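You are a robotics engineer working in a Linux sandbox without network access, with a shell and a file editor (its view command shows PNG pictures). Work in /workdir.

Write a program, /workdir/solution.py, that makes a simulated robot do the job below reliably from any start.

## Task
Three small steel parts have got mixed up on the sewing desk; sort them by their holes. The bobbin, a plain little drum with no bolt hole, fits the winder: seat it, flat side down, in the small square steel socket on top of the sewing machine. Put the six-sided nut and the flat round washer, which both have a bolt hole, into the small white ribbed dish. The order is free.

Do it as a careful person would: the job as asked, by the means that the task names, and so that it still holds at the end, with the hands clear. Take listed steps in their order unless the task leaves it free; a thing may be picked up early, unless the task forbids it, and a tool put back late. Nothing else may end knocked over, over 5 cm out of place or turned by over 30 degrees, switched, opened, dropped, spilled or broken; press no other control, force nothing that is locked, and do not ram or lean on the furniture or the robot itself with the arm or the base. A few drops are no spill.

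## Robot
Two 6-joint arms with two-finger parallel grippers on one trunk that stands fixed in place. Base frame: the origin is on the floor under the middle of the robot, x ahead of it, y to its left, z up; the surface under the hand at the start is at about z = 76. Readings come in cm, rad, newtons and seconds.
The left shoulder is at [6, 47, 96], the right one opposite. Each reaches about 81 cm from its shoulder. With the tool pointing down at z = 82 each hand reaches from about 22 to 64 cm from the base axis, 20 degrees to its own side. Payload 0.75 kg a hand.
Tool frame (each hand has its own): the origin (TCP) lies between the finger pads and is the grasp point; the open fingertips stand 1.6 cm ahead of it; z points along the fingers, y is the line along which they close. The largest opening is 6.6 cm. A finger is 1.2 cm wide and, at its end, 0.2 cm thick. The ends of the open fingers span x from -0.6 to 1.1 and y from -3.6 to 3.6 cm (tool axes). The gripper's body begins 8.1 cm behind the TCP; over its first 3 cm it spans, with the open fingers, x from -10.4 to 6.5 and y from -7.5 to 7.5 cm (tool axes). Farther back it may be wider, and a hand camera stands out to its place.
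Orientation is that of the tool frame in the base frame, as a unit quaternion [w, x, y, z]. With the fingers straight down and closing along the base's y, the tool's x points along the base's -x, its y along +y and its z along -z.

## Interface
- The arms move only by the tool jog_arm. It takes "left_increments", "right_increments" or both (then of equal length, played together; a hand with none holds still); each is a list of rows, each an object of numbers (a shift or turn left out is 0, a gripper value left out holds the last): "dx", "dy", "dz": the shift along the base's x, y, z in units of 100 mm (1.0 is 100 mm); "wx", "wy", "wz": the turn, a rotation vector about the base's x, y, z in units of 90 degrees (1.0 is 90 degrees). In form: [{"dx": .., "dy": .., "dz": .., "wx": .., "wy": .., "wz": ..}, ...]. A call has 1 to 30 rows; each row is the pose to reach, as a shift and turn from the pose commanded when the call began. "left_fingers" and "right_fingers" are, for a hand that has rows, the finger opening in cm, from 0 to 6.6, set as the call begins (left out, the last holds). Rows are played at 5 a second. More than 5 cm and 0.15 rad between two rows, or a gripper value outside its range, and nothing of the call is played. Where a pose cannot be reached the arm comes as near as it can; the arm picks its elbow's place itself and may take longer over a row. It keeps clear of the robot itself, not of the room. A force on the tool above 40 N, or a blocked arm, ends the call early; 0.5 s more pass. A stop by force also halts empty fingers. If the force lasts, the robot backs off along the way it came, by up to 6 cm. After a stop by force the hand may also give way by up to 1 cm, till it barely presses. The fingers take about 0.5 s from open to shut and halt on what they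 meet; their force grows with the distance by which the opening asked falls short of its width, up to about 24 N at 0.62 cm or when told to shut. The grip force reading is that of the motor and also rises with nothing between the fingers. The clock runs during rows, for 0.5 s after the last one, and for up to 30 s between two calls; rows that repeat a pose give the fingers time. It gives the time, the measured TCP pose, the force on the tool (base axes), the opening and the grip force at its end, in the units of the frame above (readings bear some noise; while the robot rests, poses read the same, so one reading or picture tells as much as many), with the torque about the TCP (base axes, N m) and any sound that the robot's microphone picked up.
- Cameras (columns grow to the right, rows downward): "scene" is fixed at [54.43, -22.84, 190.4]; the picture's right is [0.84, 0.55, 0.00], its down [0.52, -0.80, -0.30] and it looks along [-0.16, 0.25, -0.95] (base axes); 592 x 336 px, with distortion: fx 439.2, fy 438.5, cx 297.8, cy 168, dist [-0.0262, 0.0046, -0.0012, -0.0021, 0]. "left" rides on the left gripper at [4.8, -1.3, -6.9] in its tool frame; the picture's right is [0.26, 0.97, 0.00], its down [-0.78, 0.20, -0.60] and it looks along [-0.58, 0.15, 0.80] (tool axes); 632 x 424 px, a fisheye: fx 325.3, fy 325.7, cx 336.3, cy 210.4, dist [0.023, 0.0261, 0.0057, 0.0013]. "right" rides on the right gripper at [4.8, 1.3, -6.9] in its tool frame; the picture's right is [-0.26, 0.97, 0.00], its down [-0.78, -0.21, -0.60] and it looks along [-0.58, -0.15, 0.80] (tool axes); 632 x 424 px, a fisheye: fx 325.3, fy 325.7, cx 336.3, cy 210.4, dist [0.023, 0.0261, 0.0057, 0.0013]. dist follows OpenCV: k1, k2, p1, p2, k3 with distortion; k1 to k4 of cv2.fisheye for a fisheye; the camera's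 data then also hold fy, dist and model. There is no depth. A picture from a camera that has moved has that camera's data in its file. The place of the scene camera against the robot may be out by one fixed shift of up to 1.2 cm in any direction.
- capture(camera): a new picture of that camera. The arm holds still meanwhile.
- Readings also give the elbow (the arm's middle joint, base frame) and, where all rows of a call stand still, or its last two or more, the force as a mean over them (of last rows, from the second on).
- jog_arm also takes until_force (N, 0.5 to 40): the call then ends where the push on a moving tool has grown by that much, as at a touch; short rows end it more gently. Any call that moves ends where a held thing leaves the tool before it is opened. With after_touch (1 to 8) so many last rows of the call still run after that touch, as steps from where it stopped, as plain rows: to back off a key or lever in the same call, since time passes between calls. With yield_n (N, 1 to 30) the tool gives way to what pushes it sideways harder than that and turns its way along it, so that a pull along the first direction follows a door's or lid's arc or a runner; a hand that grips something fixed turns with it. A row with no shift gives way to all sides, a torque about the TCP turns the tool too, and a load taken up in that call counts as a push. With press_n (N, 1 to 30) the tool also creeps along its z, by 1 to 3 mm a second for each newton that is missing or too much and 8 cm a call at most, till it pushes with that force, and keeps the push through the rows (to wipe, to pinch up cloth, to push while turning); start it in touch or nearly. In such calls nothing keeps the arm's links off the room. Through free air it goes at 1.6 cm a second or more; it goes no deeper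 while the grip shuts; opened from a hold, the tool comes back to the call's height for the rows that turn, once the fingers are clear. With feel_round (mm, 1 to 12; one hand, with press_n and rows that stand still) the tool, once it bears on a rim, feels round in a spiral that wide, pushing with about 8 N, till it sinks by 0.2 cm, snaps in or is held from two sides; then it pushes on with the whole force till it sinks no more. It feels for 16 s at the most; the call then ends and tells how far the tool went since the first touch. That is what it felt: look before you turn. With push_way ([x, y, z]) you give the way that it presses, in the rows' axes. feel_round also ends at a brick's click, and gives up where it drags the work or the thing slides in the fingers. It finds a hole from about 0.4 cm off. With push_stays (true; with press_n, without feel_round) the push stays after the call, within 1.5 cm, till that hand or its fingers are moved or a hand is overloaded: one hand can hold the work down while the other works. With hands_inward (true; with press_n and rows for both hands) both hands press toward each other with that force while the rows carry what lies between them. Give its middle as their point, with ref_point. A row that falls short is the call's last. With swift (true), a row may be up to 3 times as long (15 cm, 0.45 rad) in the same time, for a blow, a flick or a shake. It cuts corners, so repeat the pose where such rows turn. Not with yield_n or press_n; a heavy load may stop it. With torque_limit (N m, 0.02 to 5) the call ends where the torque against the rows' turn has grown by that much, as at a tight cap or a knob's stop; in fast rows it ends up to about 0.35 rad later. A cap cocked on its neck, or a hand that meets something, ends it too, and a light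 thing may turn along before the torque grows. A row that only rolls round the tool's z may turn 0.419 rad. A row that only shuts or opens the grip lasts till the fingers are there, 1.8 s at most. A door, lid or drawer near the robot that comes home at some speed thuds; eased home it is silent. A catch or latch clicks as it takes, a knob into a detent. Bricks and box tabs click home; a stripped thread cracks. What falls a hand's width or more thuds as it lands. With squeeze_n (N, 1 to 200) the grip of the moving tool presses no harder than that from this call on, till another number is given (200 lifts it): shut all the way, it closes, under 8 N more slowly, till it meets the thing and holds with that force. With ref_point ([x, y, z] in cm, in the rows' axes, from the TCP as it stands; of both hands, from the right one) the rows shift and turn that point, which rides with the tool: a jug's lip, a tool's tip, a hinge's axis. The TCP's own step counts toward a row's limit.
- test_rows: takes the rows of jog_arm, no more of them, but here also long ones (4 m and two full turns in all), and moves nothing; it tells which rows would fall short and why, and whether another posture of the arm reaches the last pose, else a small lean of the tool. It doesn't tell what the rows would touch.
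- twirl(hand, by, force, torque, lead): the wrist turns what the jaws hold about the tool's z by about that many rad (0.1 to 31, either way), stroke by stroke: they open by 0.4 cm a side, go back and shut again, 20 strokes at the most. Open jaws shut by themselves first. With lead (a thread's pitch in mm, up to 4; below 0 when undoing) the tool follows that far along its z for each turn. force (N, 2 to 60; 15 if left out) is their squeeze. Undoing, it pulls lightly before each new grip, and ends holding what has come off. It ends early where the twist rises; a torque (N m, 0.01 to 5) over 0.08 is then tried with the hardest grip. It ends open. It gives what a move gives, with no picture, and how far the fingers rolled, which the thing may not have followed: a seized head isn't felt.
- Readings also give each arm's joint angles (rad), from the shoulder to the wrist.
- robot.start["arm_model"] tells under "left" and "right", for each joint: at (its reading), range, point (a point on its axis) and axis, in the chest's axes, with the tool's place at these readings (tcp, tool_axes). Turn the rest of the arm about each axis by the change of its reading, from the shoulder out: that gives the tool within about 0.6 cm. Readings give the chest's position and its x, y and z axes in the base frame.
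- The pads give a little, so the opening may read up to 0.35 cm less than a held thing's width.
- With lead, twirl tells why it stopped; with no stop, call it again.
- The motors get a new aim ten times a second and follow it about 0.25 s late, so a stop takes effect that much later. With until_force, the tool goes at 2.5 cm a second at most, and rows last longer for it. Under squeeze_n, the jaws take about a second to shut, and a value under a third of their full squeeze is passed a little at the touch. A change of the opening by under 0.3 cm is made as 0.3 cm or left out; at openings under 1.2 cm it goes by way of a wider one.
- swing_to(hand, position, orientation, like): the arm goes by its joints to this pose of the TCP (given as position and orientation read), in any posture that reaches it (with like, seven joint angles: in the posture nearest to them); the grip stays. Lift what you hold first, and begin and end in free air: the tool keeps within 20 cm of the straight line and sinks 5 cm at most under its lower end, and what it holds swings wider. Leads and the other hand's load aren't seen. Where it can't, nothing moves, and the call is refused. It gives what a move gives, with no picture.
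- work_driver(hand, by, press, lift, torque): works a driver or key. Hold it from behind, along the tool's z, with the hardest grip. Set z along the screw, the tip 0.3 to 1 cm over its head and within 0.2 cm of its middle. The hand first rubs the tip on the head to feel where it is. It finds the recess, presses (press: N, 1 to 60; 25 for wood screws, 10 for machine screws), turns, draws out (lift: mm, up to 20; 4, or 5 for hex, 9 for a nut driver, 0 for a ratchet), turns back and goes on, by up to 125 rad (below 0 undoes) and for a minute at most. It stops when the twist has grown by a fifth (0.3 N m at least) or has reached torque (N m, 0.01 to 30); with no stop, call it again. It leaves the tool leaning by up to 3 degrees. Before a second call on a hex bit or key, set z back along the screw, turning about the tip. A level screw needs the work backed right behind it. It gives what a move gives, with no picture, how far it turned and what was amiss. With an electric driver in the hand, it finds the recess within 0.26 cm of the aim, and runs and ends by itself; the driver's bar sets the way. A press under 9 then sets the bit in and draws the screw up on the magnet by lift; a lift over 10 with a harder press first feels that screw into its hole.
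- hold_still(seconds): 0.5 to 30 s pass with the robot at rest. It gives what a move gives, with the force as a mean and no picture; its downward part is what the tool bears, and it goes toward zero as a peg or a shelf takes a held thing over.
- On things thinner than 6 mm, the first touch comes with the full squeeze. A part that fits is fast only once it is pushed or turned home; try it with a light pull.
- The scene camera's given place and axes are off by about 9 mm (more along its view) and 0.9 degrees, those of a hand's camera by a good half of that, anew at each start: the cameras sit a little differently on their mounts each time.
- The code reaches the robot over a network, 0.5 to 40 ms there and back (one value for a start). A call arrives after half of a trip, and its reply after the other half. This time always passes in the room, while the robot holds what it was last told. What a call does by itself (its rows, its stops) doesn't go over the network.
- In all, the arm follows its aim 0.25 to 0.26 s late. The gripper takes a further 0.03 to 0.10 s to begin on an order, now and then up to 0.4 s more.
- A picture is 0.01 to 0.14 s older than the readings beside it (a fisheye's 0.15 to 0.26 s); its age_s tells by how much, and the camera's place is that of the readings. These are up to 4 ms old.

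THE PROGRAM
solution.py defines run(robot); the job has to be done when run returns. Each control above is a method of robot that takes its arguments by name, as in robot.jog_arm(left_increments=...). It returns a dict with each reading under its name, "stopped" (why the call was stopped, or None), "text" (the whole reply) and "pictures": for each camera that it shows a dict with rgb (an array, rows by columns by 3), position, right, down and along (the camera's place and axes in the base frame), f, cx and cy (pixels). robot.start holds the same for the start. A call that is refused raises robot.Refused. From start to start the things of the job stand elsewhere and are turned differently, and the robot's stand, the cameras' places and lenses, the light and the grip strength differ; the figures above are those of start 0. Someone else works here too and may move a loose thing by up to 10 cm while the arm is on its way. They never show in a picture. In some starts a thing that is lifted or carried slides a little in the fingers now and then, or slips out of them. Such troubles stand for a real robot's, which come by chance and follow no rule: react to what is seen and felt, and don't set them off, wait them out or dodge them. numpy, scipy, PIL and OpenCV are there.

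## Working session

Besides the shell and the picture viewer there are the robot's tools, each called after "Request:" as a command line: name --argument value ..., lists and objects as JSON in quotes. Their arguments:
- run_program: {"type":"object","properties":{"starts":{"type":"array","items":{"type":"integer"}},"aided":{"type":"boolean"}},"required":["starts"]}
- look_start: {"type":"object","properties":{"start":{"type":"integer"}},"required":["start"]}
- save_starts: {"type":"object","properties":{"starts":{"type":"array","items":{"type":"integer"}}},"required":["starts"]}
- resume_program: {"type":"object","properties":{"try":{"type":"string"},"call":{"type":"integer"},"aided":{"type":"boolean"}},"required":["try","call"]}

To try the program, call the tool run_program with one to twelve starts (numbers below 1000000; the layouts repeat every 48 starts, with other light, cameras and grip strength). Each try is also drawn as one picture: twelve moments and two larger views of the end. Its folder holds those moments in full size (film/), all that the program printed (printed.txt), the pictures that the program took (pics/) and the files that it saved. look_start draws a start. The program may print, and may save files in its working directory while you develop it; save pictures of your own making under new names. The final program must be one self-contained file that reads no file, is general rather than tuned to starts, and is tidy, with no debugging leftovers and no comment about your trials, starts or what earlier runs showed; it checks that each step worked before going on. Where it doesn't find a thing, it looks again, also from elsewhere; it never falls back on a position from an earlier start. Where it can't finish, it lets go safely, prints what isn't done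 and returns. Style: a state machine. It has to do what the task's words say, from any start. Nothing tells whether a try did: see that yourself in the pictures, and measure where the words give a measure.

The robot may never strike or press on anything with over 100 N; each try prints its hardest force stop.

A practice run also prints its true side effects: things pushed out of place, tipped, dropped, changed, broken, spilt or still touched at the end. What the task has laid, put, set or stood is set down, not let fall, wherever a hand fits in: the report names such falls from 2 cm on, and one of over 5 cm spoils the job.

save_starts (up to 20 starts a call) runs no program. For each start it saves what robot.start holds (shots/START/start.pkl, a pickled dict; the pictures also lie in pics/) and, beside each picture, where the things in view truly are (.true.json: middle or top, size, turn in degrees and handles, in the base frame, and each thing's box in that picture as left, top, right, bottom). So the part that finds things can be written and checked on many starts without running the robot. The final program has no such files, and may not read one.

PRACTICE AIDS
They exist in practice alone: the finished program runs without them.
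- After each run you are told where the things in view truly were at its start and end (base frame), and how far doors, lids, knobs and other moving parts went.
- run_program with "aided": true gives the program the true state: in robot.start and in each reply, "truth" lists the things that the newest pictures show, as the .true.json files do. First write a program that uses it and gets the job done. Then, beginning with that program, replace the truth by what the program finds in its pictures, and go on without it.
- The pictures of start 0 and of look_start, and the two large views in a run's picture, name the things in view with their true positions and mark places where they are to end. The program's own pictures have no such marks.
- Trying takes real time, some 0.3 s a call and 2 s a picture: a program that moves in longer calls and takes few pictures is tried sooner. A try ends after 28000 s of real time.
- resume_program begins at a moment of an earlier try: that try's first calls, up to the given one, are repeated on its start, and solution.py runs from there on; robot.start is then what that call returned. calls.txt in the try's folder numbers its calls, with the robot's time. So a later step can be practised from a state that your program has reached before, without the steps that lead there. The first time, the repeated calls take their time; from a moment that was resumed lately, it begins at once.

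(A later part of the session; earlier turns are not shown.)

View /workdir/check_stops.png

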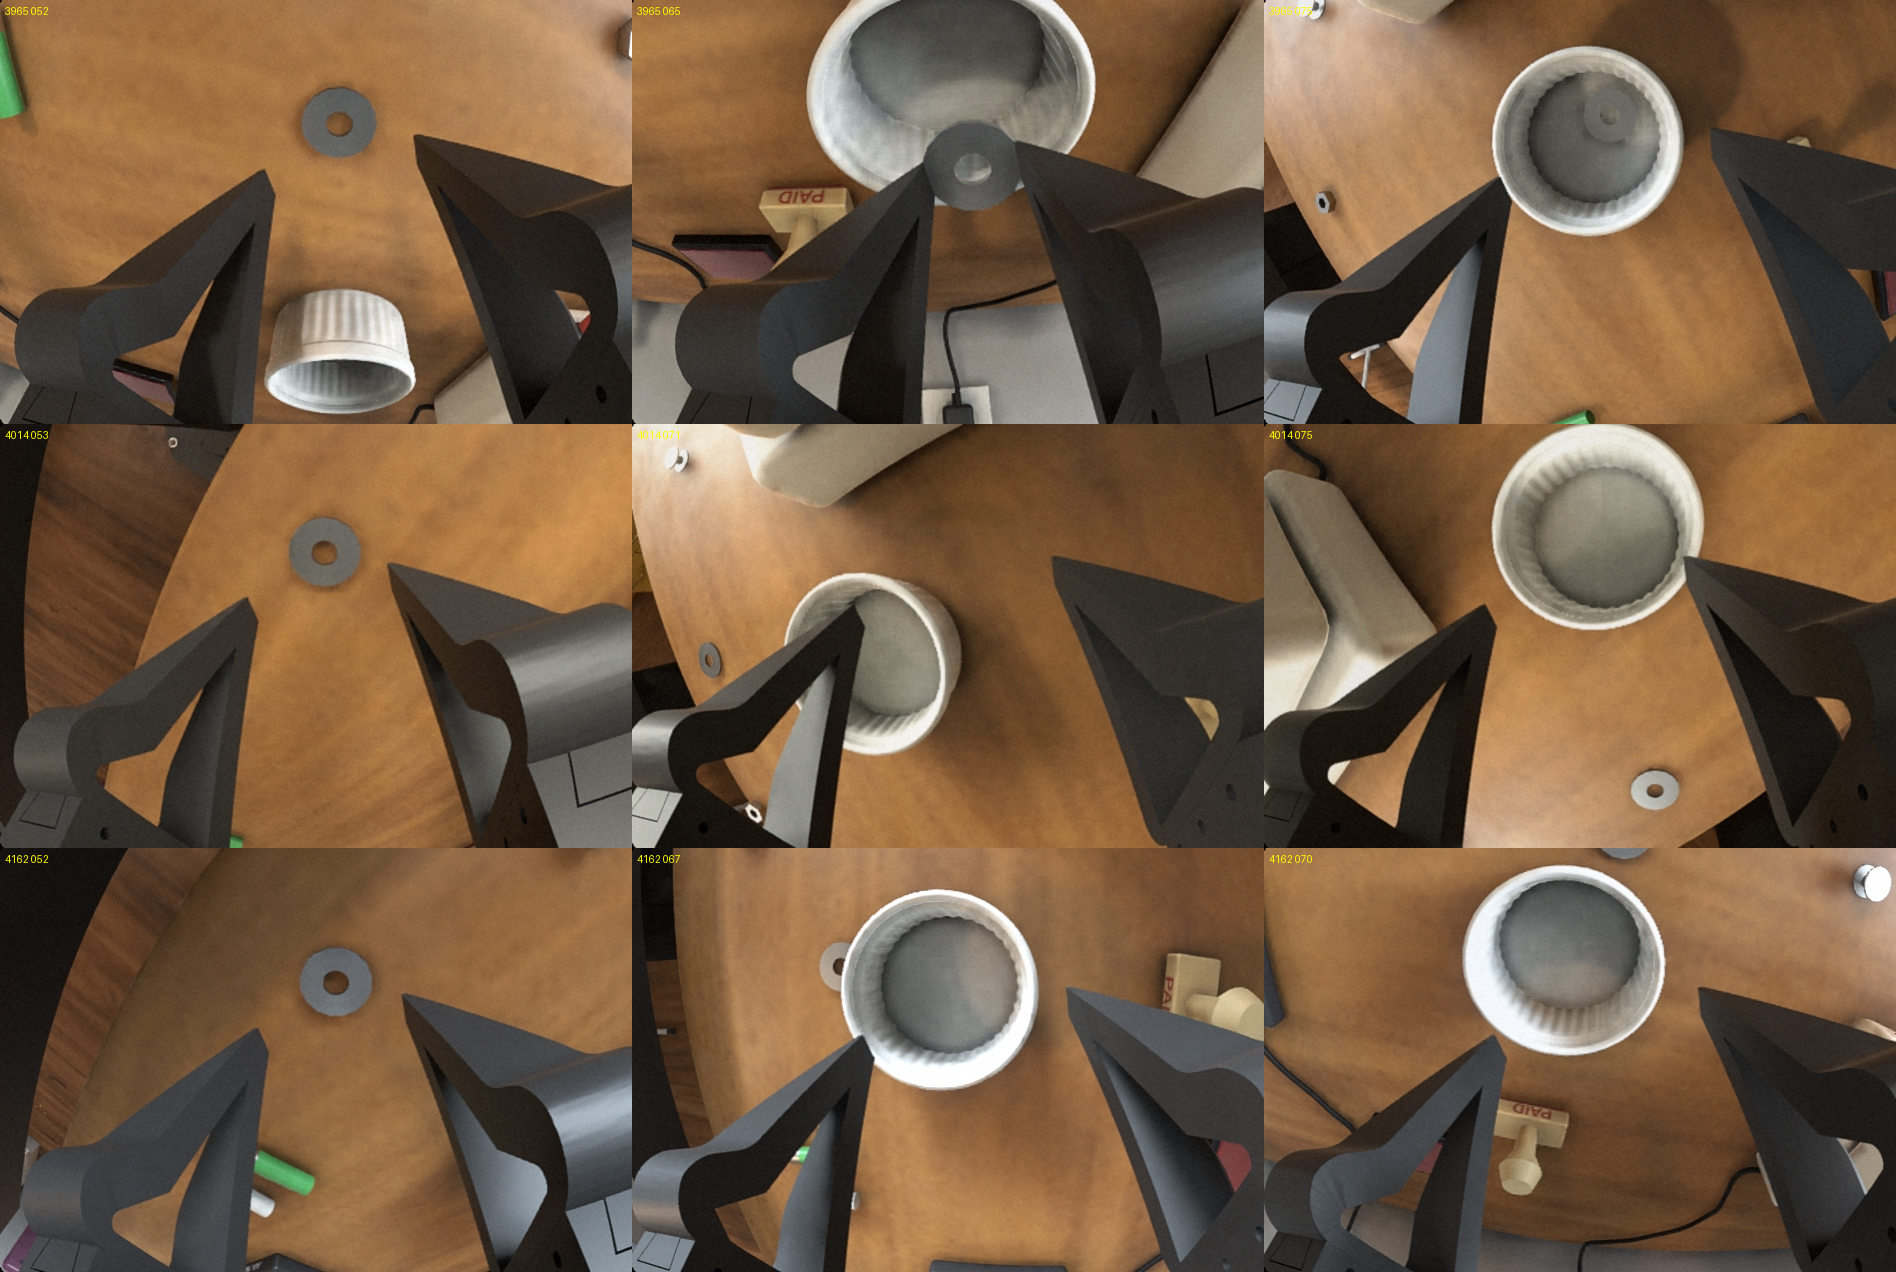

